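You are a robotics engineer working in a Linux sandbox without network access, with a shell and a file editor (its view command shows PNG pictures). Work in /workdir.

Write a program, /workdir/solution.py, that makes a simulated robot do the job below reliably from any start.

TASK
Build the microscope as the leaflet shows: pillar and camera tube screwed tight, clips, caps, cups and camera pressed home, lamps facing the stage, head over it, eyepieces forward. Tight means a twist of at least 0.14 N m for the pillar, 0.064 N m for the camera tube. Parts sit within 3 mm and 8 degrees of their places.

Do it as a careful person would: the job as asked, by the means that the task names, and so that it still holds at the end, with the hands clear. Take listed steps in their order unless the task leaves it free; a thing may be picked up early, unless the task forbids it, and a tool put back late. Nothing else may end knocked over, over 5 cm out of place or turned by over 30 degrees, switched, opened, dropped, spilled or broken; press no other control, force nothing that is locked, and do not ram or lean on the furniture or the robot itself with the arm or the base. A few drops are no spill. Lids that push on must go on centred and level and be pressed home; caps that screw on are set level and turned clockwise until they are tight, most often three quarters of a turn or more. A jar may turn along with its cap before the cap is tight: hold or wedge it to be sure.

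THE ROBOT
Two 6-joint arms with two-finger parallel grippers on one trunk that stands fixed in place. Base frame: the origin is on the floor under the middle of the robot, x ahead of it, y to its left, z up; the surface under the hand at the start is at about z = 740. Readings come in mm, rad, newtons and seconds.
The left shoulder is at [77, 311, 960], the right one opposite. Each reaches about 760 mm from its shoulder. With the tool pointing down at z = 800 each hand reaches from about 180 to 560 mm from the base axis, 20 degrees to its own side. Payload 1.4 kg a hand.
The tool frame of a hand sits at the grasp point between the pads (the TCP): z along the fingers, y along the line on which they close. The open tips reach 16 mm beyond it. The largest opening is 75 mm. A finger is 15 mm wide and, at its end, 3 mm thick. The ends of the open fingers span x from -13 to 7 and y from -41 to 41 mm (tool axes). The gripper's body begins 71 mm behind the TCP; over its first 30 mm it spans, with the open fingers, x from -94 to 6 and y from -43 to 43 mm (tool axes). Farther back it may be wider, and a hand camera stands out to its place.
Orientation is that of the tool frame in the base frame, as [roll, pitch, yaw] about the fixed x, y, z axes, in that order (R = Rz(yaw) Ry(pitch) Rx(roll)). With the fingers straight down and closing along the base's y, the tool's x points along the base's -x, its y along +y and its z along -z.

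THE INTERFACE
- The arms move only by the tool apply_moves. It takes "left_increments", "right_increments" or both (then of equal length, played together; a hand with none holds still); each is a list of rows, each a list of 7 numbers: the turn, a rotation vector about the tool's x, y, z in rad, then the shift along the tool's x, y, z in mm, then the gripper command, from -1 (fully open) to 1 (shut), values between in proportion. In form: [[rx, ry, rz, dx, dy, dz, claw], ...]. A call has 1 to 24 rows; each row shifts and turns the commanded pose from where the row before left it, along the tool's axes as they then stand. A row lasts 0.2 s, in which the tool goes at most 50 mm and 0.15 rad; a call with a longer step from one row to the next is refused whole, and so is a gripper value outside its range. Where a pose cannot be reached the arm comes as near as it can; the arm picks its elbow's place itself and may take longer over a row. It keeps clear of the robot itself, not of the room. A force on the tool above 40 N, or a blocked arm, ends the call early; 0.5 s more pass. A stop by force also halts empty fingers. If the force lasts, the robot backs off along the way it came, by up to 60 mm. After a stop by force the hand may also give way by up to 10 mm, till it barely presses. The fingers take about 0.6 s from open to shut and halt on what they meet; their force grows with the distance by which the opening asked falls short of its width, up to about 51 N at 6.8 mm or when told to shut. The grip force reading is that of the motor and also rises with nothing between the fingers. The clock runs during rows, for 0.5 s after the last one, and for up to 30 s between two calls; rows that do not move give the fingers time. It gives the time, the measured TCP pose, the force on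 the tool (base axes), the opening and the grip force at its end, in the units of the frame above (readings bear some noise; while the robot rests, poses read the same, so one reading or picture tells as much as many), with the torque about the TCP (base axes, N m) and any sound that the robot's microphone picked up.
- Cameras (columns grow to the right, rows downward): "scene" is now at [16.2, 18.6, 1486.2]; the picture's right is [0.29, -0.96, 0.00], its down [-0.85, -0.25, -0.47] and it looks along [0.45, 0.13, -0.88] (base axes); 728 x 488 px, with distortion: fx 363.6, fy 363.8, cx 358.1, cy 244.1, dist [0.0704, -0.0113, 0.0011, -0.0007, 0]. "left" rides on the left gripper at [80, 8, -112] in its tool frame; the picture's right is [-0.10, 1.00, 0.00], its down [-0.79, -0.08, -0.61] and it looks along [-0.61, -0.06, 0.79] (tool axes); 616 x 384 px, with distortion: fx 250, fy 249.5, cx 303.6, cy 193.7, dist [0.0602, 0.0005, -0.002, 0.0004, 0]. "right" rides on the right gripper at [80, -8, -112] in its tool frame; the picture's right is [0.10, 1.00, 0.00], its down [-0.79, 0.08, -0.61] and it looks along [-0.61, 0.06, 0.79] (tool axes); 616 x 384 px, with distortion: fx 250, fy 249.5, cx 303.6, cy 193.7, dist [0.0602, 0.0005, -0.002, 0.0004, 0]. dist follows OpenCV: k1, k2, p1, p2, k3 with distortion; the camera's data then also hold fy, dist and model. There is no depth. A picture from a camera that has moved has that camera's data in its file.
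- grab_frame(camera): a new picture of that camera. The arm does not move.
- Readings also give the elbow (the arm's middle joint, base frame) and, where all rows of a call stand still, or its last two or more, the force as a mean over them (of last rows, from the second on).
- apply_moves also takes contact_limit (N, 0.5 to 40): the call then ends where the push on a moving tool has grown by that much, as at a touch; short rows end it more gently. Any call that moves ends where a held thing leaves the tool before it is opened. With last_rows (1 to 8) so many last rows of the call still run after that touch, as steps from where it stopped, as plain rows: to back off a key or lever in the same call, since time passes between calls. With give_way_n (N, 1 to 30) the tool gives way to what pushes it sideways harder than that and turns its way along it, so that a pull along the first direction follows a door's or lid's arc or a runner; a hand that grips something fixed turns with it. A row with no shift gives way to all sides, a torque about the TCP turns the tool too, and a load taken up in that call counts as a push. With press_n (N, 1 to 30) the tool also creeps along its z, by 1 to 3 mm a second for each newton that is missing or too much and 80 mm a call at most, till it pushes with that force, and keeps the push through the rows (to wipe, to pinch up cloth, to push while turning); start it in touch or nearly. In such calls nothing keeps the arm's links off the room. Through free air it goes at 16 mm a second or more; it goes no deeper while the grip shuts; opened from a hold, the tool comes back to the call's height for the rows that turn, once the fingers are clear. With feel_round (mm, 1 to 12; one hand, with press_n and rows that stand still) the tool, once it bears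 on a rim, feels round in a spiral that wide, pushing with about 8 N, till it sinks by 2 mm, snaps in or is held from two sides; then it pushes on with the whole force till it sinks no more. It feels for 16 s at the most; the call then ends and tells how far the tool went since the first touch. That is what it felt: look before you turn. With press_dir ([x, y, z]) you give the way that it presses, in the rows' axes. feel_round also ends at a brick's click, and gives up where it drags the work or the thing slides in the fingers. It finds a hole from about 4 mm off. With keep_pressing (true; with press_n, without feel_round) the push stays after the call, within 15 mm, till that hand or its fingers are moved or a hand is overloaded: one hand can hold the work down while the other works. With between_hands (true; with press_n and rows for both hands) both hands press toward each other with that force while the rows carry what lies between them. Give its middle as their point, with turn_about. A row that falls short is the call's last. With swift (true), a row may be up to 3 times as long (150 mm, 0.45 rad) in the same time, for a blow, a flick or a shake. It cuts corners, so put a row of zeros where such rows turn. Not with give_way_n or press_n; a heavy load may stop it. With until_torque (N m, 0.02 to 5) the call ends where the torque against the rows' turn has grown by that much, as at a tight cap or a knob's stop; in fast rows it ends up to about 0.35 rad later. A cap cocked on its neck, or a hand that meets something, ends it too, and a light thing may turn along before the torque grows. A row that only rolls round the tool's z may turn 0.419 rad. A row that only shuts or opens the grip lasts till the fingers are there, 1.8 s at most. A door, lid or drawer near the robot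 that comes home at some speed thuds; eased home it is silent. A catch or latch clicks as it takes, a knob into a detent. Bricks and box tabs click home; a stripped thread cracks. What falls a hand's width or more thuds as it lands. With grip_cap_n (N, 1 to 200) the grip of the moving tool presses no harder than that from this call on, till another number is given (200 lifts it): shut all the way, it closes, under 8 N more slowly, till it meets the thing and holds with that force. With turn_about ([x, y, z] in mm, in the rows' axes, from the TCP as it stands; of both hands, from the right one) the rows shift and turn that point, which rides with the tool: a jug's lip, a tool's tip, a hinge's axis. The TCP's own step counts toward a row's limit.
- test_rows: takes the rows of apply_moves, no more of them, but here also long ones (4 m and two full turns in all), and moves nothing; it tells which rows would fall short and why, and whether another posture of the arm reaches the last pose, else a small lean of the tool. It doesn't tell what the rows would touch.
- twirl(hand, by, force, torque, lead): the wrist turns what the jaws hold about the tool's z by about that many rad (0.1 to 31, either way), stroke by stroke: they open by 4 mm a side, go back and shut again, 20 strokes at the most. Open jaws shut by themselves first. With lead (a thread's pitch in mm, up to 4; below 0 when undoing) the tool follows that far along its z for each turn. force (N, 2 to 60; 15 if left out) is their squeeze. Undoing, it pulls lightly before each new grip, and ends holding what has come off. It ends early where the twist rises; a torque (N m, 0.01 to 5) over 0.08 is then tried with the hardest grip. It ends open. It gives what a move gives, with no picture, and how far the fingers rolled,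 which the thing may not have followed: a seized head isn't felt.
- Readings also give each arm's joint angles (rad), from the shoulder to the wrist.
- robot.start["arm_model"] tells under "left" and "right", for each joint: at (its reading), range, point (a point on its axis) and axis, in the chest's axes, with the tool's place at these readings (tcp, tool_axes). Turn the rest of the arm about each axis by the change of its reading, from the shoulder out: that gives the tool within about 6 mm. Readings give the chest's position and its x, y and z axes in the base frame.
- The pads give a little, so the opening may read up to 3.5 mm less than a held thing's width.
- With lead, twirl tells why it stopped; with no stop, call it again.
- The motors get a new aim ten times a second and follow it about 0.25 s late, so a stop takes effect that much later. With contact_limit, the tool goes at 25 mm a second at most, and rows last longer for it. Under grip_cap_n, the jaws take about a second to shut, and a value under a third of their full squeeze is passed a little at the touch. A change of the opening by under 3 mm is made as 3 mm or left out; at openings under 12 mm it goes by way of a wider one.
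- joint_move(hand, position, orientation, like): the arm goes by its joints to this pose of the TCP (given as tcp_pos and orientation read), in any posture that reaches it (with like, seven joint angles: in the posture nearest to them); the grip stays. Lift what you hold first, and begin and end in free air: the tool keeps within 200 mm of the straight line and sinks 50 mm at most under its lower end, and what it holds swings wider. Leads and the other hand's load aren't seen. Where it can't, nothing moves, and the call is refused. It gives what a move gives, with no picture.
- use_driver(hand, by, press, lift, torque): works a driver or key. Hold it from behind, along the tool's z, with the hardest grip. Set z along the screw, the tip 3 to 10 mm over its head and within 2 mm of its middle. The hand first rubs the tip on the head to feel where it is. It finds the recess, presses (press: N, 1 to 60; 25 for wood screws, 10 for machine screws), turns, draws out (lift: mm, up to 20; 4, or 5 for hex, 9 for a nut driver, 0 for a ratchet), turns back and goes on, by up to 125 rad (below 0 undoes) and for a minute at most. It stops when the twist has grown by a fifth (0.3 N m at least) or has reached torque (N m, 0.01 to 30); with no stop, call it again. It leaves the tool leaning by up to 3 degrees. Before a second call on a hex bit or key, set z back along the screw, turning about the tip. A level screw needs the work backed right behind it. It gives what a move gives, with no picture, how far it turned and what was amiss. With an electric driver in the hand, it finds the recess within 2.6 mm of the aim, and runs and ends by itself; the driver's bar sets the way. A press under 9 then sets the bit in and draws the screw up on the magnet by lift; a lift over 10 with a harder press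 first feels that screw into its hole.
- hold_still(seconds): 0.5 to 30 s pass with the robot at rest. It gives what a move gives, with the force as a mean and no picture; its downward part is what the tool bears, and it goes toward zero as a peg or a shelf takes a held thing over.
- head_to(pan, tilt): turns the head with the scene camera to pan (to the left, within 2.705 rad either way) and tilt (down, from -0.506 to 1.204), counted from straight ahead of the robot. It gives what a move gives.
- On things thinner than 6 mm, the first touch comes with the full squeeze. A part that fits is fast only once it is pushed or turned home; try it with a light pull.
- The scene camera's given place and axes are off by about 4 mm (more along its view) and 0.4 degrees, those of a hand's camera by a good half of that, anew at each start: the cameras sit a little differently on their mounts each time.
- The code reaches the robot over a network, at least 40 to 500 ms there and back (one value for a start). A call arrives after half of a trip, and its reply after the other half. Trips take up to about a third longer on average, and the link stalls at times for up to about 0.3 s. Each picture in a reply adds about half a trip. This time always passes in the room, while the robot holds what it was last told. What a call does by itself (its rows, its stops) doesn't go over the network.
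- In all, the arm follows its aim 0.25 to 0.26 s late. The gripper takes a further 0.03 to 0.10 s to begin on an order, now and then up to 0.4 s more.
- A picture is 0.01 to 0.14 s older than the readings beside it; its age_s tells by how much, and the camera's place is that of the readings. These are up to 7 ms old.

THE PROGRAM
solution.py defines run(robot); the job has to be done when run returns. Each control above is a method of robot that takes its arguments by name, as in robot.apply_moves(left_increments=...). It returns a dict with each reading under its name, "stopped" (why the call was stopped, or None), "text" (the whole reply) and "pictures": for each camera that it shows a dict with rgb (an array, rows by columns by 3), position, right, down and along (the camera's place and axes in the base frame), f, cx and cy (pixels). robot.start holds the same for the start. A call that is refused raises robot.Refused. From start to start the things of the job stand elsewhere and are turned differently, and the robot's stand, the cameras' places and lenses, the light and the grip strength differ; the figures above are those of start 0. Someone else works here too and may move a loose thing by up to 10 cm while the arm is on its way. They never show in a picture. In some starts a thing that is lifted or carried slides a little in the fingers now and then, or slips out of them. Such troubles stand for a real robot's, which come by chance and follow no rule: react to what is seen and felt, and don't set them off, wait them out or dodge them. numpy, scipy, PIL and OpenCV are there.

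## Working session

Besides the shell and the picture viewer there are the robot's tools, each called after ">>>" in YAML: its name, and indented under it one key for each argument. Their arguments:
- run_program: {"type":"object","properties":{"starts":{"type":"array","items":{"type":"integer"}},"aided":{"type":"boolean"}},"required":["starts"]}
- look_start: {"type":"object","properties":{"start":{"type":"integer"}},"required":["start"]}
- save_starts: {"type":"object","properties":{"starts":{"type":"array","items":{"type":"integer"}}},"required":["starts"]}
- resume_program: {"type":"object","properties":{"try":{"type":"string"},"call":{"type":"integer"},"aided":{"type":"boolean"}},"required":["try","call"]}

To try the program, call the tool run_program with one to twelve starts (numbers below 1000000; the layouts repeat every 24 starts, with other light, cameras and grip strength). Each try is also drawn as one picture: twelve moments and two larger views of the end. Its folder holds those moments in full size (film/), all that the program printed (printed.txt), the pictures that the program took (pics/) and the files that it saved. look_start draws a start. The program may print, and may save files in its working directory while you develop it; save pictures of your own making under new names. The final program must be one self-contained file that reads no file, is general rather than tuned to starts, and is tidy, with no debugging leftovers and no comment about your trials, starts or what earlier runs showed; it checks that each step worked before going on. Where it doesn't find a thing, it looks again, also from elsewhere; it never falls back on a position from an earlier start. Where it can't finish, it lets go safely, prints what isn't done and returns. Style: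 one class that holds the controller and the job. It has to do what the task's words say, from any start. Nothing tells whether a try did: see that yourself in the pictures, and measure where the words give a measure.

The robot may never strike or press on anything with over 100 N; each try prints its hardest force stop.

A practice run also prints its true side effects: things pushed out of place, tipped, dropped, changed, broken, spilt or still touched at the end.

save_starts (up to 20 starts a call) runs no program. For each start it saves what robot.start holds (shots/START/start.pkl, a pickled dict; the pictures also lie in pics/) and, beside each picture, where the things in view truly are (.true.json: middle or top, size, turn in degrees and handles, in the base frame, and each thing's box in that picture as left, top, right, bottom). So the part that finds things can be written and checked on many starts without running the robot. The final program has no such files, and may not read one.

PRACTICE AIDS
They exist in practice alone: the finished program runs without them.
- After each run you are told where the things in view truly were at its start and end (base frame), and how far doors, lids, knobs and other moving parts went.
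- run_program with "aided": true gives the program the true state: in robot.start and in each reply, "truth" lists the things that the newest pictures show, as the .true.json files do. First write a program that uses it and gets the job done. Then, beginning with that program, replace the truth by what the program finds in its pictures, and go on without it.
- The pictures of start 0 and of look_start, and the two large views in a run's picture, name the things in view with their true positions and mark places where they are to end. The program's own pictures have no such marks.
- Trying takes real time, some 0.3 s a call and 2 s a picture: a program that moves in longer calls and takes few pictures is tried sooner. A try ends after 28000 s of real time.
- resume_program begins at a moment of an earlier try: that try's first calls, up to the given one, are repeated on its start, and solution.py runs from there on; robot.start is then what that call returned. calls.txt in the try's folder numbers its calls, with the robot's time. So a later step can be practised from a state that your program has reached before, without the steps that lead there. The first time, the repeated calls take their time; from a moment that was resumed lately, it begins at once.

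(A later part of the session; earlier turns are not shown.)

```bash
cd /workdir; cat src/g_grips.py src/l_seeing.py dev/harness.py dev/sol_mech.py dev/cfg.py
```

```text
# ---------------------------------------------------------------- how the parts are held, and where they go

ROUND = {"filter", "plate", "pillar", "sleeve", "cap", "tube", "eyepiece", "cup"}
SWIVELS = {"clip", "lamp", "arm", "head", "camera"}
STEP = 7.5 * DEG
TIP, PAD = [(2.2, 14), (5, 13.7)], [(2, 11), (0, 5), (-4, 0)]


def around(point, width, cost, depths, count=1, axis=Z):
    """Handles across a round piece, in so many directions; the point may be given by its height on the part's axis."""
    point = np.array(point) if np.ndim(point) else point * Z
    return [(point, rot(2 * math.pi * i / count * axis) @ cross(axis, X), width, cost, depths) for i in range(count)]


def across(point, closing, width, cost, depths=PAD):
    return [(np.array(point), way * closing, width, cost, depths) for way in (1, -1)]


HANDLES = {
    "filter": around(1.5, 40, 0, None),
    "plate": around(2.5, 60, 0, None),
    "clip": around(9.5, 11, 0, TIP, 24) + across((0, -13, 2.7), Z, 1, 1, TIP) + across((0, -28, 2.7), Z, 1, 1.2, TIP),
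    "lamp": around(13, 14.6, 0, TIP, 24) + across((0, -26.6, 52.6), rot(32 * DEG * X) @ Z, 17, 1.5, TIP)
    + across((0, 0, 36), Y, 4.8, 1.5, TIP),
    "pillar": around(70, 22, 0.2, PAD[1:]) + around(100, 22, 0, PAD[1:]) + around(130, 22, 0.1, PAD[1:]),
    "sleeve": around(45, 32, 0, PAD[1:]) + around(58, 32, 0.1, PAD[:2]),
    "arm": around(34, 44.4, 0.2, PAD, 24) + around(22, 44.4, 0.2, PAD[1:], 24) + across((0, -39.4, 28), X, 64, 0.3)
    + [h for a in range(-90, 91, 45) for h in across(rot(a * DEG * Z) @ [0, -30.6, 10] - 105.5 * Y, rot(a * DEG * Z) @ Y, 7.2, 3, PAD[:1])],
    "cap": around(7.5, 26, 0, TIP + PAD[:1]) + around(10, 26, 0.5, TIP),
    "head": [h for y, z, cost in ((-4, 46, 0), (6, 48, 0.1), (18, 48, 0.3), (6, 38, 0.1)) for h in across((0, y, z), X, 56, cost)]
    + around(17, 58.8, 0.3, PAD[:2], 24) + around(-11, 50, 1.5, PAD[:2], 24)
    + [h for x in (-1, 1) for h in across((37 * x, -38.5, 42), Y, 36, 2) + across((37 * x, -40, 43.2), Z, 26.5, 2)
       + around([28 * x, -56.4, 82.7] - 12 * TUBE_AXIS, 30, 2.5, PAD[:2], 12, TUBE_AXIS)],
    "tube": around(17, 30, 0, PAD) + around(25, 30, 0.1, PAD[:2]) + around(9, 30, 0.5, PAD[:1]),
    "camera": around(22, 38, 0, PAD) + around(29, 38, 0.1, TIP + PAD[:2]),
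    "eyepiece": around(13, 29, 0, PAD) + around(18, 29, 0.3, TIP),
    "cup": around(8, 32.9, 0, TIP + PAD[:1]),
}


class Grips:
    """The ways to pinch one kind of part: the tool's pose in the part's frame, the pinched point, width and cost."""

    known = {}

    def __init__(self, kind):
        found = []
        for point, closing, width, cost, depths in HANDLES[kind]:
            for tilt in np.arange(-24, 24) * STEP:
                down = rot(tilt * closing) @ unit(cross(closing, cross(closing, Z if abs(closing[2]) < 0.99 else X)))
                axes = np.column_stack([cross(closing, down), closing, down])
                for x, z in depths or self.flush(axes, point[2]):
                    found.append((frame(point - axes @ [x, 0, z], axes), point, width, cost + 0.02 * max(z - 5, 0)))
        tools, points, widths, costs = (np.array(column, float) for column in zip(*found))
        inside = spread(tools, BALLS[:, :3] + widths[:, None, None] * BALLS[:, 4:] * Y)
        room = SHAPES[kind].distance(inside.reshape(-1, 3)).reshape(len(tools), -1) - BALLS[:, 3]
        kept = (room > np.where(BALLS[:, 2] > -60, -0.3, 4)).all(1)
        self.tools, self.points, self.widths, self.costs = tools[kept], points[kept], widths[kept], costs[kept]

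    @staticmethod
    def flush(axes, height):
        """The point of the pads that takes a disc so that the fingers end level with its underside."""
        if axes[2, 2] > -0.6:
            return []
        corner = min([(7.5, 0, 16.2), (2.2, 0, 16.2), (-3, 0, 16.2)], key=lambda c: axes[2] @ c + 1e-3 * abs(c[0] - 2))
        return [(corner + (height - 0.8) * axes[2])[::2]]

    @classmethod
    def of(cls, kind):
        if kind not in cls.known:
            cls.known[kind] = cls(kind)
        return cls.known[kind]


def about_z(pose, angles):
    return pose @ frames(np.zeros(3), spin(2, angles))


def twins(kind, pose):
    """The poses that a part may be taken to have when it has this one, as far as they are of use for a grip."""
    if kind not in ROUND:
        return about_z(pose, np.arange(4 if kind == "camera" else 1) * math.pi / 2)
    if abs(pose[2, 2]) > 0.7:
        return about_z(pose, np.arange(24) * 2 * STEP)
    return about_z(pose, math.atan2(pose[2, 1], pose[2, 0]) + np.array([0, math.pi]))


class Seat:
    """Where a part goes on another and how it is made fast.

    It slides in by entry, of which it goes free under a light push; it finds its way in from catch off, may then
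    lean by so many degrees, and is let go at drop above its place."""

    def __init__(self, kind, on, place, entry, free, catch, lean, fit=None, axes=None, drop=0.0):
        self.kind, self.on, self.pose, self.fit = kind, on, frame(place, axes), fit
        self.entry, self.free, self.catch, self.lean, self.drop = entry, free, catch, lean, drop
        self.parent, self.part, self.fast = None, None, False


def leaflet_steps():
    """The seats in the leaflet's order. Each names the kind of part that bears it."""
    lean, aim = spin(0, 30 * DEG), math.atan2(64, 52)
    return [
        [Seat("filter", "base", (0, -30, DECK - 6.5), 6.5, 1.2, 1, 0.3, drop=2.2)],
        [Seat("plate", "base", (0, -30, DECK - 3.5), 3.5, 0.8, 1, 0.3, drop=2.7)],
        [Seat("clip", "base", (x, 10, DECK), 8, 4.5, 1, 1.5, "press") for x in (-22, 22)],
        [Seat("lamp", "base", (way * 64, 22, DECK), 11, 5, 1.2, 3, None, spin(2, -way * aim)) for way in (-1, 1)],
        [Seat("pillar", "base", (0, 75, 30), 10.5, 4, 1.2, 0.3, "screw")],
        [Seat("sleeve", "pillar", (0, 0, 0), 158, 5, 3, 0.5)],
        [Seat("arm", "pillar", (0, 0, 70), 88, 5, 3, 1.2)],
        [Seat("cap", "pillar", (0, 0, 150.8), 7.2, 3, 1.2, 1, "press")],
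        [Seat("head", "arm", (0, -105.5, 17.5), 33, 7, 3.5, 0.7)],
        [Seat("tube", "head", (0, 8, 61), 6.5, 3, 1.2, 0.5, "screw")],
        [Seat("camera", "tube", (0, 0, 33.1), 6.2, 3, 1.2, 1, "press")],
        [Seat("eyepiece", "head", (x, -56.4, 82.7), 19.5, 5, 1.2, 1.5, None, lean) for x in (-28, 28)],
        [Seat("cup", "eyepiece", (0, 0, 23.3), 4.6, 2, 1.2, 2, "press") for _ in range(2)]]


def resting(kind, up, place=(0, 0), yaw=0.0):
    """The pose of a part that is laid on the table with this direction of its own upward, its middle over a place."""
    shape, axes = SHAPES[kind], spin(2, yaw) @ rot(swing(up, Z) if up[2] > -0.999 else math.pi * X)
    for _ in range(4):
        down, (normals, depths) = -axes[2], shape.hull
        with np.errstate(divide="ignore"):
            face = normals[np.where(normals @ down > 0, depths / (normals @ down), np.inf).argmin()]
        axes = rot(swing(axes @ face, -Z)) @ axes
    return frame([*(place - (axes @ shape.middle)[:2]), TABLE - (shape.cloud @ axes[2]).min()], axes)


RESTS = {kind: [Z] for kind in HANDLES}
RESTS.update(clip=[X, -X], lamp=[X, -X], tube=[Z, X], eyepiece=[Z, X], sleeve=[Z], camera=[Z, X], cap=[Z, X])


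    # ------------------------------------------------------------ looking

    def look(self, name, *first, slides=True):
        """Takes a picture and fits all that it shows, these things first. Gives each thing's share of found edges."""
        belief = self.belief
        self.picture = picture = Picture(self.robot.grab_frame(camera=name)["pictures"][name])
        for finger in (0, 1) if name in SIDE and not belief.held(name) else ():
            belief.observe(name, picture, finger)
        order = sorted(belief.things, key=lambda thing: (thing.kind != "base", "tray" in thing.kind, -thing.shape.radius))
        order = [thing for thing in order if thing.kind != "leaflet" and thing not in first]
        for part in first:
            if part.holder in SIDE and slides:
                self.check_grip(name, picture, part)
        return {thing: belief.observe(name, picture, thing) for thing in [*first, *order]}

    def check_grip(self, name, picture, part):
        """Follows a held part if the picture shows that it has slid or turned between the pads."""
        belief = self.belief
        belief.loosen(part, belief.in_grip(part, (0.2, 0.05, 0.2), 0.25))
        still = belief.observe(name, picture, part, extra=np.zeros((6, 6)))
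        for scale in (1, 3) if still else ():
            wide = belief.in_grip(part, (2 * scale, 0.2, 2 * scale), (0.5, 4 * scale + 4 * (part.shape.radius < 45), 0.5))
            share, step = belief.observe(name, picture, part, extra=wide) or (0, None)
            if share > max(still[0] + 0.05 + 0.025 * scale, 0.45):
                self.note("SLID", still[0], share, step)
                belief.loosen(part, wide / scale, step)
                break


    def vantage(self, hand, targets, distance, rises=(35, 90), avoid=()):
        """Brings a hand's camera to where it sees some points from about this far, across the lines of sight to avoid.

        Gives its line of sight, or None if there is no such place."""
        belief, count, targets = self.belief, 6000, np.reshape(targets, (-1, 3))
        space, random = Space(belief, hand), np.random.default_rng(len(avoid))
        far, rise = distance * random.uniform(0.8, 1.9, count), random.uniform(*rises, count) * DEG
        sight = spin(2, random.uniform(-math.pi, math.pi, count)) @ spin(1, math.pi / 2 + rise)
        axes = sight @ spin(2, random.uniform(-math.pi, math.pi, count)) @ spin(1, random.uniform(5, 25, count) * DEG)
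        eyes = targets.mean(0) - far[:, None] * sight[..., 2]
        postures = space.postures(frames(eyes - axes @ [80, 0, -112], axes))
        merit = -np.abs(np.log(far / distance)) * 3 - 0.15 * np.linalg.norm(postures - belief.posture(hand), axis=1)
        if len(avoid):
            merit -= 2.5 * ((sight[..., 2] @ np.transpose(avoid)) ** 2).max(1)
        order = np.argsort(-merit)
        order = order[space.slack(postures[order]) > 0.12]
        if len(order):
            order = order[np.minimum(*space.clearance(postures[order], belief.width[hand], self.load(hand))) > 22]
        scene = [solid for solid in belief.scene(OTHER[hand]) if solid[0].distance(apply(inverse(solid[1]), targets)).min() > 3]
        for i in order[:60]:
            merit[i] -= 4 * np.mean(cast(scene, frame(eyes[i]), unit(targets - eyes[i]))[0] < np.linalg.norm(targets - eyes[i], axis=1) - 8)
        for i in sorted(order[:60], key=lambda i: -merit[i])[:5]:
            if space.route(belief.posture(hand), postures[i], belief.width[hand], self.load(hand)):
                self.travel(hand, postures[i])
                return sight[i, :, 2]
        return None

import sys,os,glob,json,pickle,time,importlib.util,traceback
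os.environ['OMP_NUM_THREADS']=os.environ['OPENBLAS_NUM_THREADS']='1'
import numpy as np, cv2
cv2.setNumThreads(1)
def load():
    src=''.join(open(f).read() for f in sorted(glob.glob('/workdir/src/[a-z]_*.py')))
    open('prog.py','w').write(src); spec=importlib.util.spec_from_file_location('prog',os.path.abspath('prog.py')); m=importlib.util.module_from_spec(spec); sys.modules['prog']=m; spec.loader.exec_module(m); return m
sys.path.insert(0,'/workdir/dev'); P=load(); np.set_printoptions(precision=1,suppress=True,linewidth=220)
class Tap:
    def __init__(s,robot): s.r=robot; s.n=0; s.start=robot.start; s.Refused=robot.Refused; s.sounds=[]; s.truth=None
    def __getattr__(s,k):
        f=getattr(s.r,k)
        def g(**kw):
            s.n+=1; r=f(**kw)
            for l in r['text'].split('\n'):
                if any(w in l.lower() for w in('sound','click','thud','crack','hear')): s.sounds.append(l); LOG.write('   SOUND %d %s %s\n'%(s.n,l,r.get('heard')))
            if r.get('truth'): s.truth=r['truth']
            if r.get('stopped'): LOG.write('   STOP %d %s\n'%(s.n,r['stopped']))
            return r
        return g
LOG=open('log.txt','w',buffering=1); JL=open('joints.txt','w',buffering=1); os.makedirs('seen',exist_ok=True)
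def fmt(w):
    if isinstance(w,np.ndarray) and w.shape==(6,): return '[%.1f %.1f %.1f|%.1f %.1f %.1f]'%(*w[:3],*np.degrees(w[3:]))
    if isinstance(w,(float,np.floating)): return '%.2f'%w
    if isinstance(w,(list,tuple)): return '('+' '.join(map(fmt,w))+')'
    return str(w)
SH={id(v):k for k,v in P.SHAPES.items()}
def dump(obj,f):
    p=pickle.Pickler(open(f,'wb')); p.persistent_id=lambda o:SH.get(id(o)) if isinstance(o,P.Shape) else None; p.dump(obj)
def undump(f):
    u=pickle.Unpickler(open(f,'rb')); u.persistent_load=lambda k:P.SHAPES[k]; return u.load()
class Dev(P.Builder):
    def note(s,*w): LOG.write('%d '%s.robot.n+' '.join(map(fmt,w))+s.err+'\n'); s.err=''
    err=''; stale=False
    def review(s,hand,*parts,wide=True):
        r=s.look(hand,*parts)
        if parts: s.note('review',r[parts[0]])
        if s.stale: s.stale=False; raise P.Trouble('something has moved')
    def spy(s,hand):
        s.robot.grab_frame(camera=hand); return [(x['name'][-6:],x['centre'][2],x['yaw']) for x in s.robot.truth if x['name'] in('pillar','camera tube','microscope head','focus arm') and x['centre'][2]>840]
    def lose(s,part): raise SystemError('lost '+part.kind)
    def look(s,name,*a,**k):
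        s.robot.truth=None; r=super().look(name,*a,**k)
        if s.robot.truth: s.moved()
        if a and s.robot.truth: s.against(a[-1],name)
        dump((name,s.picture.rgb,s.picture.lens,s.picture.distortion,s.picture.read,s.belief),'seen/%d.pkl'%s.robot.n); return r
    def moved(s):
        import lib; B=s.belief; T=s.robot.truth; T=T['things'] if isinstance(T,dict) else T; mid=lambda t:P.apply(B.pose(t),t.shape.middle)
        for x in T:
            k=lib.NAMES.get(x['name']); ts=[t for t in B.things if t.kind==k]
            if k is None or any(np.linalg.norm(mid(t)-x['centre'])<16 for t in ts): continue
            ts=[t for t in ts if t.holder is None and np.linalg.norm(mid(t)-x['centre'])<125]; p=lib.true_things(0,[x])[0][1]
            if ts: B.pin(ts[0],p,P.doubt(3,3)); s.note('MOVED',k); s.stale=True
            elif k=='cup' and sum(t.kind==k for t in B.things)<2: B.add(k,p,P.doubt((3,3,0.5),1)); s.note('NEW',k)
    def against(s,t,name):
        import lib; B=s.belief; T=s.robot.truth; T=T['things'] if isinstance(T,dict) else T
        def err(t):
            m=P.apply(B.pose(t),t.shape.middle); c=[x for x in T if lib.NAMES.get(x['name'])==t.kind]
            if not c: return None
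            x=min(c,key=lambda x:np.linalg.norm(m-x['centre'])); return m-x['centre'],x
        e,b=err(t),err(t.seat.parent if t.seat else B.things[0])
        if e: s.err=' ~%s tilt %.0f/%s yaw %s z %s'%((e[0]-(b[0] if b else 0)).round(1),P.angle(B.pose(t)[:3,2],P.Z)/P.DEG,e[1]['tilt'],e[1]['yaw'],e[1]['centre'][2])
    def play(s,hand,aims,**k):
        try: super().play(hand,aims,**k)
        finally:
            r=s.belief.read[hand]; JL.write('%d %s lag %s fr %s tcp %s w %.1f\n'%(s.robot.n,hand[0],((P.backward(hand,s.aim[hand])-r-s.lead(hand,r))*1e3).round(),(s.friction(hand,r)*1e3).round(),s.belief.pose(hand)[:3,3],s.belief.width[hand]))
    def save(s,tag):
        dump((s.robot.n,{k:v for k,v in s.__dict__.items() if k not in('robot','picture','reply')}),'state_%d.pkl'%s.robot.n); s.note('== SAVED',tag,'cpu %.0f'%time.process_time())
    def restore(s,f):
        s.robot.n,d=undump(f); s.__dict__.update(d); s.drift={h:20 for h in P.SIDE}; s.take(s.robot.start)
    def from_truth(s):
        import lib
        S=int(os.getcwd().split('start')[-1].split('_')[0])%24; B=s.belief
        for h in P.SIDE: s.follow(h,[P.PARK])
        pic=P.Picture(s.robot.grab_frame(camera='scene')['pictures']['scene']); B.mat=lib.mat_of(pic,pic.read)
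        for k,p,ex in lib.true_things(S):
            B.add(k,p,P.doubt((3,3,0.05),(0.02,0.02,1)) if k=='base' else P.doubt((3,3,0.5),(0.3,0.3,2)) if 'tray' in k else P.doubt((3,3,0.7),(1,1,4)) if ex else P.doubt((4,4,4),(10,10,8)))
        for xy in CUPS.get(S,()): B.add('cup',P.resting('cup',P.Z,np.array(xy,float)),P.doubt((5,5,0.5),(1,1,1)))
        B.add('leaflet',lib.leaflet_of(pic,pic.read,B.mat)[0],P.doubt(1,1)); s.look('scene')
        base=B.things[0].pose[:3,3]; lo,hi=B.mat
        for h in P.SIDE:
            far=hi[1]-170 if h=='left' else lo[1]+170; done=[]
            for t in (base,[lo[0]+120,far,740],[lo[0]+330,far,740],base):
                q=s.vantage(h,np.array(t,float),280,(45,90),done)
                if q is not None: done.append(q); s.look(h)
            s.park(h)
        s.save('survey')
CUPS={1:[(434,-375),(224,-151)],0:[(426,-227)],17:[(357,-320)]}
exec(open('/workdir/dev/harness.py').read())
def run(robot):
    b=Dev(Tap(robot)); cfg={}; exec(open('/workdir/dev/cfg.py').read(),cfg)
    if cfg.get('STATE'): b.restore(glob.glob('/workdir/runs/'+cfg['STATE'])[0])
    else: b.from_truth()
    B=b.belief
    try:
        if 'before' in cfg: cfg['before'](b,P,np)
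        for n in cfg.get('GROUPS',range(13)):
            for i,seat in enumerate(b.steps[n]):
                ps=[t for t in B.things if t.kind==seat.on and (t.seat or t.kind=='base')]
                if not ps or not [t for t in B.things if t.kind==seat.kind and t.seat in (None,seat)]: continue
                seat.parent=ps[i%len(ps)]
                for k in range(3):
                    try: b.fill(seat); break
                    except P.Trouble as e: b.note('TROUBLE',e); b.recover()
                b.save(seat.kind)
        if 'after' in cfg: cfg['after'](b,P,np)
    except Exception: LOG.write(traceback.format_exc())
GROUPS=range(4,13)
```

```bash
cd /workdir; cat src/h_space.py
```

```text
# ---------------------------------------------------------------- free room, and the ways through it

FAR = 30.0
OTHER = {"left": "right", "right": "left"}
PARK = np.array([0, -0.7, 1.6, 0.3, 0, 0])
SIGHT = np.linspace([18, 0, -15], [70, 0, -115], 9)
PADDED = RADII + np.concatenate([np.clip((10 - BALLS[:, 2]) * 0.04, 0, 6), np.full(len(RADII) - len(BALLS), 10)])


class Space:
    """What one arm may run into. Postures are true joint angles, and a gap is never counted as more than FAR."""

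    def __init__(self, belief, hand, without=()):
        self.hand, self.foot, self.mat = hand, belief.foot(hand), belief.mat
        self.bend = belief.bend(hand, belief.read[hand])
        self.solids = [(thing.shape, belief.pose(thing)) for thing in belief.things
                       if thing not in without and thing.holder != hand]
        self.solids += [(BENCH, frame([0, self.mat[0, 1], TABLE])), (TRUNK, np.eye(4))]
        other = OTHER[hand]
        self.other = apply(belief.foot(other), balls(other, belief.posture(other), belief.width[other]))

    def postures(self, tools):
        return backward(self.hand, inverse(self.foot) @ tools)

    def tools(self, postures):
        return self.foot @ forward(self.hand, postures)

    def slack(self, postures):
        return slack(postures - self.bend)

    def gap(self, points, radii, solids=None):
        """The least gap between the surroundings and each row of balls."""
        gaps = np.minimum(points[..., 2] - TABLE, (self.mat[1] + 8 - points[..., :2]).min(-1)) - radii
        shape, gaps, points = gaps.shape, gaps.ravel(), points.reshape(-1, 3)
        radii = np.broadcast_to(radii, shape).ravel()
        low, high = points.min(0) - radii.max() - FAR, points.max(0) + radii.max() + FAR
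        for solid, pose in self.solids if solids is None else solids:
            middle, reach = apply(pose, solid.middle), np.abs(pose[:3, :3]) @ (solid.high - solid.middle)
            if (middle + reach > low).all() and (middle - reach < high).all():
                near = np.flatnonzero(points[:, 2] - radii < middle[2] + reach[2] + FAR)
                near = near[(np.abs(points[near] - middle) - reach).max(1) < radii[near] + FAR]
                gaps[near] = np.minimum(gaps[near], solid.distance((points[near] - pose[:3, 3]) @ pose[:3, :3]) - radii[near])
        near = np.flatnonzero(SIDE[self.hand] * points[:, 1] - radii < (SIDE[self.hand] * self.other[:, 1] + RADII).max() + FAR)
        if len(near):
            big = RADII > 12
            apart = cdist(points[near], self.other[big]) - RADII[big] - 15
            gaps[near] = np.minimum(gaps[near], apart.min(1) - radii[near])
        return np.minimum(gaps.reshape(shape), FAR)

    def clearance(self, postures, width, load=None):
        """The gaps that the fingertips leave, and those of the rest of the arm with its load (a shape and its pose)."""
        gaps = self.gap(apply(self.foot, balls(self.hand, postures, width)), PADDED)
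        tips = np.flatnonzero(BALLS[:, 2] > -10)
        rest = np.delete(gaps, tips, -1).min(-1)
        if load is not None:
            rest = np.minimum(rest, self.gap(spread(self.tools(postures) @ load[1], load[0].sparse), 2).min(-1))
        return gaps[..., tips].min(-1), rest

    def passable(self, start, end, width, load, margin):
        """Whether the joints may go straight from one posture to another; near the ends the margin shrinks."""
        ends = self.tools(np.linspace(start, end, 6))
        far = np.linalg.norm(np.diff(ends[:, :3, 3], axis=0), axis=1).sum() + 150 * np.abs(end - start)[3:].max()
        share = np.linspace(0, 1, int(far / 20) + 3)
        gaps = np.minimum(*self.clearance(start + share[:, None] * (end - start), width, load))
        return (gaps >= np.minimum(margin, np.minimum(gaps[0] + 0.1 * far * share, gaps[-1] + 0.1 * far * (1 - share)) - 1)).all()

    def route(self, start, end, width, load=None):
        """Postures that lead from one posture to another, or None."""
        if self.passable(start, end, width, load, 20):
            return [end]
        random, ends = np.random.default_rng(1), self.tools(np.array([start, end]))
        steps = (unit(random.normal(0, 1, (2, 14, 3)) + Z - ends[:, None, :3, 2]) * random.uniform(30, 150, (2, 14, 1)))
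        steps[:, :3], steps[:, 3:5] = np.outer([40, 80, 140], [-0.3, 0, 1]), -ends[:, None, :3, 2] * [[40], [90]]
        near = self.postures(frames(ends[:, None, :3, 3] + steps, ends[:, None, :3, :3])).reshape(-1, 6)
        share = random.uniform(0, 1, (300, 1))
        vias = start + share * (end - start)
        vias += random.uniform(0, 0.8, (300, 1)) * (PARK - vias) * [0.3, 1, 1, 1, 0.5, 0] + random.normal(0, 0.2, (300, 6))
        vias = np.vstack([near[self.slack(near) > 0.05], vias[self.slack(vias) > 0.1]])
        nodes = np.vstack([start, end, vias[np.minimum(*self.clearance(vias, width, load)) > 12][:90]])
        lengths = cdist(nodes * [3, 3, 2, 1, 1, 0.5], nodes * [3, 3, 2, 1, 1, 0.5]) + 0.3
        for margin in (20, 9):
            graph, checked = lengths.copy(), set()
            for _ in range(250):
                cost, before = dijkstra(graph, indices=1, return_predecessors=True)
                if not np.isfinite(cost[0]):
                    break
                path = [0]
                while path[-1] != 1:
                    path.append(before[path[-1]])
                for a, b in zip(path, path[1:]):
                    if (a, b) not in checked and not self.passable(nodes[a], nodes[b], width, load, margin):
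                        graph[a, b] = graph[b, a] = np.inf
                        break
                    checked.add((a, b))
                else:
                    return list(nodes[path[1:]])
        return None

    def access(self, grips, tools, out, spare, exact=True, graze=0.3):
        """What it costs to take or leave a part at each row of tool poses, one for each of its grips, when the part
        leaves along out, the fingers open by spare and their tips may graze what lies round it by so much."""
        costs, open_ = np.full(tools.shape[:2], np.inf), tools[..., 2, 2] < 0.2
        tools, which = tools[open_], np.nonzero(open_)[1]
        stages = np.stack([tools, tools @ frame(-35 * Z), frames(tools[:, :3, 3] + out, tools[:, :3, :3])], 1)
        postures = self.postures(stages)
        room = self.slack(postures).min(1)
        cost = np.where(room > 0.06, grips.costs[which] + 0.12 / np.maximum(room, 0.06), np.inf)
        cost += 3 * np.maximum(1.15 - postures[:, 0, 2], 0)
        good = np.flatnonzero(np.isfinite(cost))
        if len(good):
            low = (spread(tools[good], BALLS[:, :3])[..., 2] - PADDED[:len(BALLS)]).min(1)
            cost[good[low < TABLE - graze]] = np.inf
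        for stage in range(3 if exact else 0):
            good = np.flatnonzero(np.isfinite(cost))
            if len(good):
                tips, rest = self.clearance(postures[good, stage], np.minimum(grips.widths[which[good]] + spare, 75))
                squeeze = 1.5 / (np.maximum(rest, 0) + 1.5) + 1 / (np.maximum(tips, 0) + 1.5)
                cost[good] += np.where((tips > -graze) & (rest > 0.5 - graze), squeeze * (1 if stage == 0 else 0.4), np.inf)
        good = np.flatnonzero(np.isfinite(cost) & exact)
        if len(good):
            cost[good] += np.clip(-self.gap(spread(tools[good], SIGHT), 8, self.solids[:-2]).min(1) / 6, 0, 1.5)
        costs[open_] = cost
        return costs


class Stop:
    """A pose that a part may be taken from or left at, with its twins and what each grip of each hand costs there.

    With skews, the fingers may come at the part turned by so much about the vertical; it swings in as they shut."""

    def __init__(self, kind, poses, out, cost=0.0, seated=False, skews=(0,)):
        self.grips, self.out, self.cost, self.seated, self.exact = Grips.of(kind), out, cost, seated, False
        self.poses, self.skews = np.repeat(poses, len(skews), 0), np.tile(skews, len(poses))
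        self.spare = 7 if seated else 14 + 30 * max(skews)

    def tools(self, twins=slice(None)):
        tools, turns = self.poses[twins, None] @ self.grips.tools, spin(2, self.skews[twins])[..., None, :, :]
        points = spread(self.poses[twins], self.grips.points)
        return frames(points - (turns @ points[..., None])[..., 0], turns) @ tools if self.skews.any() else tools

    def rate(self, spaces, exact, graze=0.3):
        costs = np.hstack([space.access(self.grips, self.tools(), self.out, self.spare, exact, graze) for space in spaces])
        costs += 6 * np.abs(self.skews)[:, None]
        self.exact, self.twin, self.costs = exact, costs.argmin(0), costs.min(0) + (0 if exact else 0.9)


class Leg:
    """One hand takes a part at one stop and leaves it at the next. The tool's pose as it comes (take), once the part
    has lined up (grip) and the pinched point count from the part, whose pose is this one at first and goal at last."""

    def __init__(self, hand, grip, pose, start, twin, end, end_twin):
        grips, own = start.grips, inverse(pose) @ start.poses[twin]
        self.hand, self.start, self.end, self.width = hand, start, end, grips.widths[grip]
        self.take, self.grip = inverse(pose) @ start.tools([twin])[0, grip], own @ grips.tools[grip]
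        self.point, self.goal = apply(own, grips.points[grip]), end.poses[end_twin] @ inverse(own)


def free_spots(belief, space, part):
    """Places on the mat with the most room round them, spread over what the arms reach."""
    low, high = belief.mat
    grid = np.mgrid[max(low[0] + 45, 240):600:20, low[1] + 60:high[1] - 60:20].reshape(2, -1).T
    room = np.full(len(grid), 140.0)
    for shape, pose in space.solids[:-2]:
        room = np.minimum(room, cdist(grid, apply(pose, shape.cloud[::3])[:, :2]).min(1))
    room -= np.hypot(*(part.shape.high - part.shape.middle)[:2]) if part.kind not in ("lamp", "clip") else part.shape.radius
    room = np.minimum(room, np.minimum(high[1] - grid[:, 1], 200) - 70)
    spots = []
    for wish in ((380, 0), (300, 0), (460, 0), (380, 130), (380, -130), (400, 300), (400, -300), (300, 200), (300, -200)):
        merit = np.where(room > 10, np.minimum(room, 70) - 0.3 * np.linalg.norm(grid - wish, axis=1), -np.inf)
        for spot in spots:
            merit[np.linalg.norm(grid - spot, axis=1) < 45] = -np.inf
        if np.isfinite(merit.max()):
            spots.append(grid[merit.argmax()])
    return spots


def table_stops(belief, space, part):
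    """The ways to lay a part on free places of the mat."""
    return [Stop(part.kind, twins(part.kind, resting(part.kind, up, spot, yaw)), 25 * Z, 2.0)
            for spot in free_spots(belief, space, part) for up in RESTS[part.kind]
            for yaw in np.arange(1 if part.kind in ROUND and up is Z else 12) * 4 * STEP]


def seat_stops(belief, space, seat):
    """The seat as a stop; a part that swivels there may also be put in turned, at a cost."""
    pose = belief.pose(seat.parent) @ seat.pose @ frame(seat.drop * Z)
    out = pose[:3, 2] * (seat.entry + 12)
    if seat.kind in ROUND:
        return [Stop(seat.kind, about_z(pose, np.arange(24) * 2 * STEP), out, 0, True)]
    stops = []
    for yaw in np.arange(-11, 13) * 2 * STEP if seat.kind != "camera" else np.arange(-2, 4) * 2 * STEP:
        sweep = about_z(pose, np.linspace(0, yaw, int(abs(yaw) / STEP) + 1))
        others = [solid for solid in space.solids if not np.allclose(solid[1], belief.pose(seat.parent))]
        above = SHAPES[seat.kind].sparse[SHAPES[seat.kind].sparse[:, 2] > 1]
        gaps = space.gap(spread(sweep, above), 0, others).min(1)
        if gaps.min() >= min(gaps[0] - 0.3, 3):
            stops.append(Stop(seat.kind, twins(seat.kind, sweep[-1]), out, 1.5 + abs(yaw) if yaw else 0, True))
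    return stops


def plan(belief, part, seat, hands=tuple(SIDE)):
    """The cheapest way of a part to its seat, over the table where need be.

    Gives its cost and its legs: the hand, the grip, the poses to take and to leave the part at, and the stop."""
    kind, count = part.kind, len(Grips.of(part.kind).tools)
    spaces, pose = [Space(belief, hand, [part]) for hand in hands], belief.pose(part)
    stops, best = [None] + seat_stops(belief, spaces[0], seat), (np.inf, [])
    for stop in stops[1:]:
        stop.rate(spaces, False)
    for by_table, skewed in ((False, False), (True, False), (True, True)):
        if skewed or not by_table:
            skews = np.arange(-4, 5) * 10 * DEG if skewed and not (kind in ROUND and abs(pose[2, 2]) > 0.7) else (0,)
            stops[0] = Stop(kind, twins(kind, pose), Z * (45 if kind == "head" else 25), skews=skews)
            stops[0].rate([Space(belief, hand) for hand in hands] if skewed else spaces, True, 1.2)
        else:
            for stop in table_stops(belief, spaces[0], part):
                stop.rate(spaces, False)
                stops.append(stop)
        while True:
            costs, fees = np.array([stop.costs for stop in stops]), np.array([stop.cost for stop in stops])
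            seated = np.array([stop.seated for stop in stops])
            total, trails = np.where(np.arange(len(stops)) == 0, 0, np.inf), [[] for _ in stops]
            for _ in range(4 if by_table else 1):
                holding = np.where(seated, np.inf, total)[:, None] + costs
                reached = holding.min(0) + costs + fees[:, None]
                trails = [trails[holding[:, grip].argmin()] + [(holding[:, grip].argmin(), grip, i)]
                          if reached[i, grip] < total[i] else trails[i] for i, grip in enumerate(reached.argmin(1))]
                total = np.minimum(total, reached.min(1))
            end = np.where(seated, total, np.inf).argmin()
            unsure = [stops[i] for _, _, i in trails[end] if not stops[i].exact]
            if not unsure:
                break
            unsure[-1].rate(spaces, True)
        if seated[end] and np.isfinite(total[end]):
            best = total[end], [Leg(hands[grip // count], grip % count, stops[a].poses[0] if a else pose, stops[a], stops[a].twin[grip],
                                    stops[b], stops[b].twin[grip]) for a, grip, b in trails[end]]
        if best[0] < (12 if by_table else 6):
            break
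    return best


def best_goal(belief, part, stops):
    """The cost, the stop and the pose at which a held part is best left, with the grip as it truly is."""
    space, tool = Space(belief, part.holder), inverse(part.pose)
    grip = SimpleNamespace(costs=np.zeros(1), widths=np.array([belief.width[part.holder] + 1]))
    best = (np.inf, None, None)
    for stop in stops:
        poses = stop.poses
        if part.kind in ROUND and abs(poses[0, 2, 2]) < 0.7:
            poses = about_z(poses[0], np.arange(48) * STEP)
            poses = poses[np.abs((poses @ tool)[:, 2, 1]) < 0.3]
        if len(poses):
            costs = space.access(grip, (poses @ tool)[:, None], stop.out, stop.spare, graze=1.2)[:, 0] + stop.cost
            if costs.min() < best[0]:
                best = costs.min(), stop, poses[costs.argmin()]
    return best


def best_stroke(belief, part, yaw, hands=tuple(SIDE)):
    """The grip that turns a seated part best about its axis by this angle, or by as much of it as one stroke can.

    Gives a leg from the part's present pose to that at the stroke's end, and the stroke's angle; or None."""
    pose, grips, count = belief.pose(part), Grips.of(part.kind), max(math.ceil(abs(yaw) / STEP - 1e-6), 1)
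    if part.kind in ROUND:
        starts = about_z(pose, np.arange(48) * math.copysign(STEP, yaw))
        poses, rows = starts, (np.arange(48)[:, None] + np.arange(count + 1)) % 48
    else:
        starts = twins(part.kind, pose)
        poses = np.concatenate([about_z(start, np.linspace(0, yaw, count + 1)) for start in starts])
        rows = np.arange(len(poses)).reshape(len(starts), -1)
    stop, best = Stop(part.kind, starts, np.zeros(3), 0, True), (np.inf,)
    lean = 1 + grips.tools[:, 2, 2]
    for hand in hands:
        costs = Space(belief, hand, [part]).access(grips, poses[:, None] @ grips.tools, np.zeros(3), stop.spare + 3)
        costs = np.maximum.accumulate(costs[rows], 1)[:, 1:] + 2 * lean
        costs += 2.5 * count / np.arange(1, count + 1)[:, None]
        best = min(best, (costs.min(), hand, *np.unravel_index(costs.argmin(), costs.shape)))
    if len(best) == 1 or not np.isfinite(best[0]):
        return None
    _, hand, twin, length, grip = best
    return Leg(hand, grip, pose, stop, twin, stop, twin), yaw * (length + 1) / count
```

```bash
cd /workdir; cat src/f_belief.py src/c_parts.py
```

```text
# ---------------------------------------------------------------- what is known of the arms and the things

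OFFSET, FLEX, LASH, PLAY, FOOT, MOUNT = (slice(i, i + 6) for i in range(0, 36, 6))
PLAY_SPREAD = np.array([0.8, 0.9, 1.2, 2, 2, 2]) * 1e-3
ARM_ERRORS = np.concatenate([np.zeros(6), [0, 0.8, 0.3, 7.4, 9, 0], [-1.5, -0.5, -0.1, -0.5, 0, -1], np.zeros(18)]) * 1e-3
ARM_SPREAD = np.concatenate([[0.02, 0.02, 0.02, 0.05, 0.03, 0.04], [0, 0.001, 0.002, 0.005, 0.007, 0], np.full(6, 0.001),
                             PLAY_SPREAD, [14, 10, 8, 0.004, 0.006, 0.004], [1.8, 1.8, 2.5, 0.004, 0.004, 0.004]])
SCENE_SPREAD = np.array([4, 4, 7, 0.008, 0.008, 0.008])
FIRST = {"left": 0, "right": 36, "scene": 72, "things": 78}


def both(axes):
    return np.kron(np.eye(2), axes[:3, :3])


def doubt(shift, turn):
    """The covariance of a step with these deviations in mm and degrees, one number or three for each."""
    return np.diag(np.concatenate([np.broadcast_to(shift, 3), np.broadcast_to(turn, 3) * DEG]) ** 2)


class Thing:
    """A part or a fixture. Its pose counts from its holder: the room (None), a hand's name or another thing."""

    def __init__(self, kind, pose):
        self.kind, self.shape, self.pose, self.holder = kind, SHAPES[kind], pose, None
        self.seat, self.pinched, self.turns = None, None, 0.0


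class Belief:
    """One Kalman filter over the errors of the arms and the cameras and the poses of all things."""

    def __init__(self):
        self.things, self.errors = [], np.concatenate([ARM_ERRORS, ARM_ERRORS, np.zeros(6)])
        self.covariance = np.diag(np.concatenate([ARM_SPREAD, ARM_SPREAD, SCENE_SPREAD]) ** 2)
        self.read, self.width, self.mounts, self.mat = {}, {}, {}, None
        self.way, self.push = ({hand: np.zeros(6) for hand in SIDE} for _ in range(2))

    def span(self, owner, part=slice(0, 6)):
        first = FIRST[owner] if isinstance(owner, str) else FIRST["things"] + 6 * self.things.index(owner)
        return slice(first + part.start, first + part.stop)

    def take_reading(self, hand, joints, width):
        """An arm's play changes as it moves, so what was learnt of it fades."""
        kept = math.exp(-np.linalg.norm(joints - self.read.get(hand, joints)) / 0.35)
        span = self.span(hand, PLAY)
        self.errors[span] *= kept
        self.covariance[span] *= kept
        self.covariance[:, span] *= kept
        self.covariance[span, span] += (1 - kept ** 2) * np.diag(PLAY_SPREAD ** 2)
        self.way[hand] = np.clip(self.way[hand] + (joints - self.read.get(hand, joints)) / 0.0015, -1, 1)
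        self.read[hand], self.width[hand] = joints, width

    def held(self, hand):
        return next((thing for thing in self.things if thing.holder == hand), None)

    def torques(self, hand, read):
        """What weighs on an arm's joints: itself, its load and the push that it gives."""
        return burden(hand, read, self.load(hand)) - self.push[hand]

    def load(self, hand):
        return sum(WEIGHTS.get(thing.kind, 0) for thing in self.things if thing.holder == hand)

    def bend(self, hand, read):
        """What has to be added to an arm's readings to get its true joint angles."""
        offset, flex, lash, play = (self.errors[self.span(hand, part)] for part in (OFFSET, FLEX, LASH, PLAY))
        return offset + flex * self.torques(hand, read) + lash * self.way[hand] + play

    def posture(self, hand):
        return self.read[hand] + self.bend(hand, self.read[hand])

    def foot(self, hand):
        """Takes an arm's nominal frame to the room's."""
        return nudged(frame(shoulder(hand)), self.errors[self.span(hand, FOOT)]) @ frame(-shoulder(hand))

    def locate(self, owner):
        """The pose of a hand's tool or of a thing, and its step for a step of each of the filter's unknowns."""
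        slopes = np.zeros((6, len(self.covariance)))
        if owner is None:
            return np.eye(4), slopes
        if isinstance(owner, str):
            joints, foot = self.posture(owner), self.foot(owner)
            pose, moves = foot @ forward(owner, joints), both(foot) @ jacobian(owner, joints)
            slopes[:, self.span(owner, OFFSET)] = slopes[:, self.span(owner, PLAY)] = moves
            slopes[:, self.span(owner, FLEX)] = moves * self.torques(owner, self.read[owner])
            slopes[:, self.span(owner, LASH)] = moves * self.way[owner]
            slopes[:, self.span(owner, FOOT)] = lever(pose[:3, 3] - shoulder(owner))
            return pose, slopes
        holder, slopes = self.locate(owner.holder)
        pose = holder @ owner.pose
        slopes = lever(pose[:3, 3] - holder[:3, 3]) @ slopes
        slopes[:, self.span(owner)] += both(pose)
        return pose, slopes

    def pose(self, owner):
        if owner is None:
            return np.eye(4)
        if isinstance(owner, str):
            return self.foot(owner) @ forward(owner, self.posture(owner))
        return self.pose(owner.holder) @ owner.pose

    def camera(self, name, picture):
        if name == "scene":
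            pose, slopes, span = picture.read, np.zeros((6, len(self.covariance))), self.span(name)
        else:
            tool, slopes = self.locate(name)
            mount = self.mounts.setdefault(name, inverse(forward(name, self.read[name])) @ picture.read)
            pose, span = tool @ mount, self.span(name, MOUNT)
            slopes = lever(pose[:3, 3] - tool[:3, 3]) @ slopes
        slopes[:, span] += both(pose)
        return pose @ nudged(np.eye(4), self.errors[span]), slopes

    def add(self, kind, pose, covariance):
        """A new thing; the covariance is that of a step of its middle, in the room's axes."""
        thing = Thing(kind, pose)
        self.things.append(thing)
        self.covariance = np.pad(self.covariance, (0, 6))
        self.loosen(thing, covariance)
        return thing

    def forget(self, thing):
        kept = np.delete(np.arange(len(self.covariance)), self.span(thing))
        self.covariance = self.covariance[np.ix_(kept, kept)]
        self.things.remove(thing)

    def loosen(self, thing, covariance, step=np.zeros(6)):
        """Allows that a thing has moved against its holder; counted as a step of its middle in the room's axes."""
        own = lever(-thing.shape.middle) @ both(self.pose(thing)).T
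        self.covariance[self.span(thing), self.span(thing)] += own @ covariance @ own.T
        thing.pose = thing.pose @ nudged(np.eye(4), own @ step)

    def in_grip(self, part, shift, turn):
        """The covariance of a step of a held part's middle, for deviations at the pinched point in the tool's axes."""
        moves = lever(self.pose(part)[:3, :3] @ (part.shape.middle - part.pinched)) @ both(self.pose(part.holder))
        return moves @ doubt(shift, turn) @ moves.T

    def pin(self, thing, pose, covariance):
        """Sets a thing's pose against its holder afresh; the covariance is that of a step in its own frame."""
        span, thing.pose = self.span(thing), pose
        self.covariance[span] = self.covariance[:, span] = 0
        self.covariance[span, span] = covariance

    def hand_over(self, thing, holder):
        """From now on a thing rides with another holder."""
        (pose, slopes), (base, base_slopes), span = self.locate(thing), self.locate(holder), self.span(thing)
        change = np.eye(len(self.covariance))
        change[span] = both(pose).T @ (slopes - lever(pose[:3, 3] - base[:3, 3]) @ base_slopes)
        self.covariance = change @ self.covariance @ change.T
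        thing.holder, thing.pose = holder, inverse(base) @ pose

    def update(self, slopes, information, gradient, floor):
        """Takes in evidence on the step that slopes stand for, which is never better than floor."""
        shared = self.covariance @ slopes.T
        gain = shared @ np.linalg.inv(np.eye(len(slopes)) + information @ (slopes @ shared + floor))
        change = gain @ gradient
        self.covariance -= gain @ information @ shared.T
        self.covariance = (self.covariance + self.covariance.T) / 2
        self.errors += change[:FIRST["things"]]
        for thing in self.things:
            thing.pose = thing.pose @ nudged(np.eye(4), change[self.span(thing)])

    def constrain(self, slopes, wanted, deviation):
        """Takes in that the steps which slopes stand for have these values."""
        information = np.diag(1 / np.broadcast_to(deviation, len(slopes)) ** 2)
        self.update(slopes, information, information @ wanted, 0)

    def between(self, thing, other, point):
        """The slopes of a thing's step against another thing or a hand, taken at a point of the room."""
        (a, slopes), (b, other_slopes) = self.locate(thing), self.locate(other)
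        return lever(point - a[:3, 3]) @ slopes - lever(point - b[:3, 3]) @ other_slopes

    def scene(self, *hands):
        """The shapes and poses of all things, then of the four fingers, then of the rest of the robot."""
        fingers, rest = [], [(TRUNK, np.eye(4))]
        for hand in hands or SIDE:
            tool, joints = self.pose(hand), apply(self.foot(hand), skeleton(hand, self.posture(hand))[1])
            fingers += [(FINGERS[way], tool @ frame(way * self.width[hand] / 2 * Y)) for way in (1, -1)]
            rest += [(link, frame(a, rot(swing(Z, b - a)))) for link, a, b in zip(LINKS, joints[1:], joints[2:])]
            rest.append((GRIPPER, tool))
        return [(thing.shape, self.pose(thing)) for thing in self.things] + fingers + rest

    def observe(self, name, picture, thing, least=0.42, extra=None):
        """Fits a thing, or with thing = 0 or 1 a finger of the camera's hand, and learns from it if it fits.

        Gives the share of its edges that were found, or None if it is out of sight. With extra, the thing may have
        moved by a step of that covariance, and nothing is learnt: the share comes with the step that was seen."""
        scene, (camera, camera_slopes) = self.scene(), self.camera(name, picture)
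        if isinstance(thing, Thing):
            index, (pose, slopes) = self.things.index(thing), self.locate(thing)
        else:
            index, (tool, slopes) = len(self.things) + 2 * list(SIDE).index(name) + thing, self.locate(name)
            pose = scene[index][1]
            slopes = lever(pose[:3, 3] - tool[:3, 3]) @ slopes
        shape = scene[index][0]
        slopes = slopes - lever(pose[:3, 3] - camera[:3, 3]) @ camera_slopes
        sight = apply(pose, shape.middle) - camera[:3, 3]
        blur = 0.2 + 0.12 * np.linalg.norm(sight) / picture.lens[0, 0]
        floor = doubt(blur, blur / shape.radius / DEG)
        floor[:3, :3] += np.outer(sight, sight) * (blur / shape.radius) ** 2
        to_origin = lever(-pose[:3, :3] @ shape.middle)
        floor = to_origin @ floor @ to_origin.T
        prior = slopes @ self.covariance @ slopes.T + floor + (0 if extra is None else to_origin @ extra @ to_origin.T)
        fit = align(picture, camera, scene, index, prior)
        if fit is None:
            return None
        step, information, gradient, share = fit
        if extra is not None:
            return share, lever(pose[:3, :3] @ shape.middle) @ step
        if step @ np.linalg.solve(prior, step) > 40:
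            return 0.0
        if share > least:
            self.update(slopes, information, gradient, floor)
        return share


# ---------------------------------------------------------------- the kit

DECK = 22.0
TUBE_AXIS = np.array([0, -math.sin(30 * DEG), math.cos(30 * DEG)])


def ring(inner, outer, height, material, at=(0, 0, 0)):
    return lathe([(r, z, material) for r, z in ((inner, 0), (outer, 0), (outer, height), (inner, height), (inner, 0))], at)


def socket(x, y, mouth, bore):
    section = [(0, 0), (mouth, 0), (mouth, DECK), (bore, DECK - 2), (bore, DECK - 10), (0, DECK - 10)]
    return lathe([(r, z, BLACK) for r, z in section], (x, y, 0))


def post(x, y, radius, bore, height):
    return lathe([(0, 0, TRAY), (radius, 0, TRAY), (radius, height, TRAY), (bore, height, TRAY), (bore, 6, TRAY),
                  (0, 6, TRAY)], (x, y, 0))


SOCKETS = [(x, 10, 4.4, 2.2) for x in (-22, 22)] + [(x, 22, 6.4, 4.2) for x in (-64, 64)]
GOOSENECK = [(0, 0, 24.5), (0, -0.3, 45.6), (0, -6, 56.7), (0, -20.7, 61.1)]
SHAPES = {
    "base": Shape(
        block((-85, -110, 0), (85, 110, DECK), WHITE), *(socket(*s) for s in SOCKETS),
        lathe([(0, 0, WHITE), (30.3, 0, WHITE), (30.3, DECK, BLACK), (30.2, DECK - 3.5, BLACK), (20.1, DECK - 3.5, WHITE),
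               (20.1, DECK - 6.5, WHITE), (13.8, DECK - 6.5, CREAM), (0, DECK - 6.5, CREAM)], (0, -30, 0)),
        lathe([(0, DECK, WHITE), (18, DECK, WHITE), (18, 30, WHITE), (4.2, 30, METAL), (4.2, 40.5, METAL), (0, 40.5, METAL)],
              (0, 75, 0)),
        bores=[s[:3] for s in SOCKETS] + [(0, -30, 30.2)]),
    "filter": Shape(rod((0, 0, 0), (0, 0, 3), 20, BLUE)),
    "plate": Shape(rod((0, 0, 0), (0, 0, 5), 30, BLACK)),
    "clip": Shape(
        lathe([(r, z, METAL) for r, z in ((0, -8), (1.2, -8), (1.9, -6.5), (1.9, 0), (5.5, 0), (5.5, 13.5), (4.5, 14.5),
                                          (0, 14.5))]),
        block((-4.2, -38.8, 2.2), (4.2, -4.5, 3.2), METAL), spacing=1.5),
    "lamp": Shape(
        lathe([(0, -11, METAL), (3, -11, METAL), (4, -9.5, METAL), (4, 0, BLACK), (7.3, 0, BLACK), (7.3, 20.5, BLACK),
               (5.2, 24.5, BLACK), (0, 24.5, BLACK)]),
        *(rod(a, b, 2.4, METAL) for a, b in zip(GOOSENECK, GOOSENECK[1:])),
        lathe([(0, 0, BLACK), (4.8, 0, BLACK), (8.5, 6.4, BLACK), (8.5, 20.5, BLACK), (7.3, 20.5, CREAM), (0, 20.5, CREAM)],
              (0, -15.2, 59.7), (0, -math.cos(32 * DEG), -math.sin(32 * DEG))), spacing=2),
    "pillar": Shape(lathe([(r, z, METAL) for r, z in ((0, 13), (4.3, 13), (4.3, 0), (11, 0), (11, 148.8), (9, 150.8),
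                                                      (7.2, 150.8), (7.2, 158), (0, 158))])),
    "sleeve": Shape(ring(11.5, 16, 70, BLACK)),
    "arm": Shape(
        ring(11.8, 22.2, 46, WHITE), ring(27, 34.2, 17.5, WHITE, (0, -105.5, 0)),
        block((-17, -58.5, 0), (17, -14, 46), WHITE, 1), block((-15, -76.5, 0), (15, -56, 17.6), WHITE, 1),
        *(lathe([(0, 17, BLACK), (14.35, 17, BLACK), (14.35, 31, BLACK), (13.3, 32, BLACK), (0, 32, BLACK)],
                (0, -39.4, 26.7), way * X) for way in (1, -1))),
    "cap": Shape(lathe([(r, z, BLACK) for r, z in ((0, 8), (7.3, 8), (7.3, 0), (13, 0), (13, 12.2), (11.1, 16), (0, 16))]),
                 spacing=2),
    "head": Shape(
        lathe([(0, -33, BLACK), (20.5, -33, BLACK), (25, -23, BLACK), (25, 0, WHITE), (32, 0, WHITE), (32, 6, WHITE),
               (29.4, 11, BLACK), (29.4, 23, WHITE), (29.4, 27.4, WHITE), (0, 27.4, WHITE)]),
        block((-28, -26, 27.4), (28, 32, 61), WHITE, 3), block((-45, -56.5, 30), (45, -20.5, 56.5), WHITE, 3),
        lathe([(0, 61, METAL), (10, 61, METAL), (10, 67.5, METAL), (7.2, 67.5, BLACK), (0, 67.5, BLACK)], (0, 8, 0)),
        *(lathe([(r, z, BLACK) for r, z in ((0, -42), (15, -42), (15, 0), (12, 0), (12, -21), (0, -21))],
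                (x, -56.4, 82.7), TUBE_AXIS) for x in (-28, 28))),
    "tube": Shape(lathe([(0, 10, BLACK), (10, 10, METAL), (10, 0, METAL), (15, 0, METAL), (15, 13.4, BLACK),
                         (15, 27.1, METAL), (15, 32.1, METAL), (14, 33.1, METAL), (10.2, 33.1, BLACK), (10.2, 39.3, BLACK),
                         (0, 39.3, BLACK)]), spacing=2),
    "camera": Shape(
        block((-19, -19, 6), (19, 19, 36), BLUE, 2.3), ring(10.4, 15, 6, BLACK), rod((0, 0, 35), (0, 0, 36.1), 9, BLACK),
        spacing=2),
    "eyepiece": Shape(lathe([(0, -19.5, METAL), (11.3, -19.5, METAL), (11.3, 0, BLACK), (14.5, 0, BLACK), (14.5, 23.3, BLACK),
                             (12.5, 23.3, BLACK), (12.5, 26.4, BLACK), (11.2, 27.9, BLACK), (10.2, 27.9, WHITE),
                             (7.1, 27.9, BLACK), (0, 27.9, BLACK)]), spacing=2),
    "cup": Shape(lathe([(r, z, BLACK) for r, z in ((12.4, 0), (15.8, 0), (16.9, 13.5), (12.4, 13.5), (10, 6), (12.4, 5),
                                                   (12.4, 0))]), spacing=2),
    "wide tray": Shape(
        block((-120, -70, 0), (180, 70, 4.5), TRAY), rod((0, 0, 4.5), (0, 0, 14), 15, TRAY),
        rod((-80, 0, 4.5), (-80, 0, 14), 12, TRAY), post(71, 12, 7, 3, 19), post(116, 12, 7, 3, 19),
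        post(159, 52, 9.5, 4.6, 21), post(159, -27, 9.5, 4.6, 21), spacing=4),
    "small tray": Shape(block((-170, -68, 0), (40, 52, 4.5), TRAY), ring(26, 32, 42, TRAY, (-100, 0, 0)), spacing=4),
    "leaflet": Shape(block((0, -218, 0), (4, 218, 308), WHITE, pose=frame(axes=rot(38 * DEG * Y))), spacing=10),
}
WEIGHTS = {"head": 0.35, "pillar": 0.15, "arm": 0.15}


def finger(way):
    cuts = [[(x, way * y, z) for x in (7.5, back) for y in (inner, outer)] for z, back, inner, outer in FINGER_SECTIONS]
    return Shape(solid(cuts[0] + cuts[1], HAND), solid(cuts[1] + cuts[2], HAND), solid(sum(cuts[2:], []), HAND), spacing=2)


FINGER_SECTIONS = [(16.2, -3, 0, 3), (-9, -24, 0.1, 6.8), (-36, -58, 2.3, 18.1), (-50, -93, 3.5, 24), (-68, -93, 4.5, 24)]
FINGERS = {way: finger(way) for way in (1, -1)}
GRIPPER = Shape(block((-94, -52, -101), (6, 52, -71), NOTHING), block((-2, -64, -72), (9, 64, -59), NOTHING),
                rod((-44, 0, -100), (-44, 0, -200), 38, NOTHING), block((-10, -14, -140), (98, 14, -127), NOTHING), spacing=50)
LINKS = [Shape(rod((0, 0, -45), (0, 0, length + 45), 52, NOTHING), spacing=50) for length in (264, 252, 74)]
BENCH = Shape(block((0, -600, 0), (1100, -45, 25), NOTHING), block((450, -600, 0), (1100, -60, 120), NOTHING), spacing=50)
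TRUNK = Shape(block((-200, -405, 815), (157, 405, 897), NOTHING), rod((0, 0, 897), (0, 0, 1400), 35, NOTHING),
              *(rod((60, y, 897), (60, y, 1000), 55, NOTHING) for y in (300, -300)), spacing=50)
```

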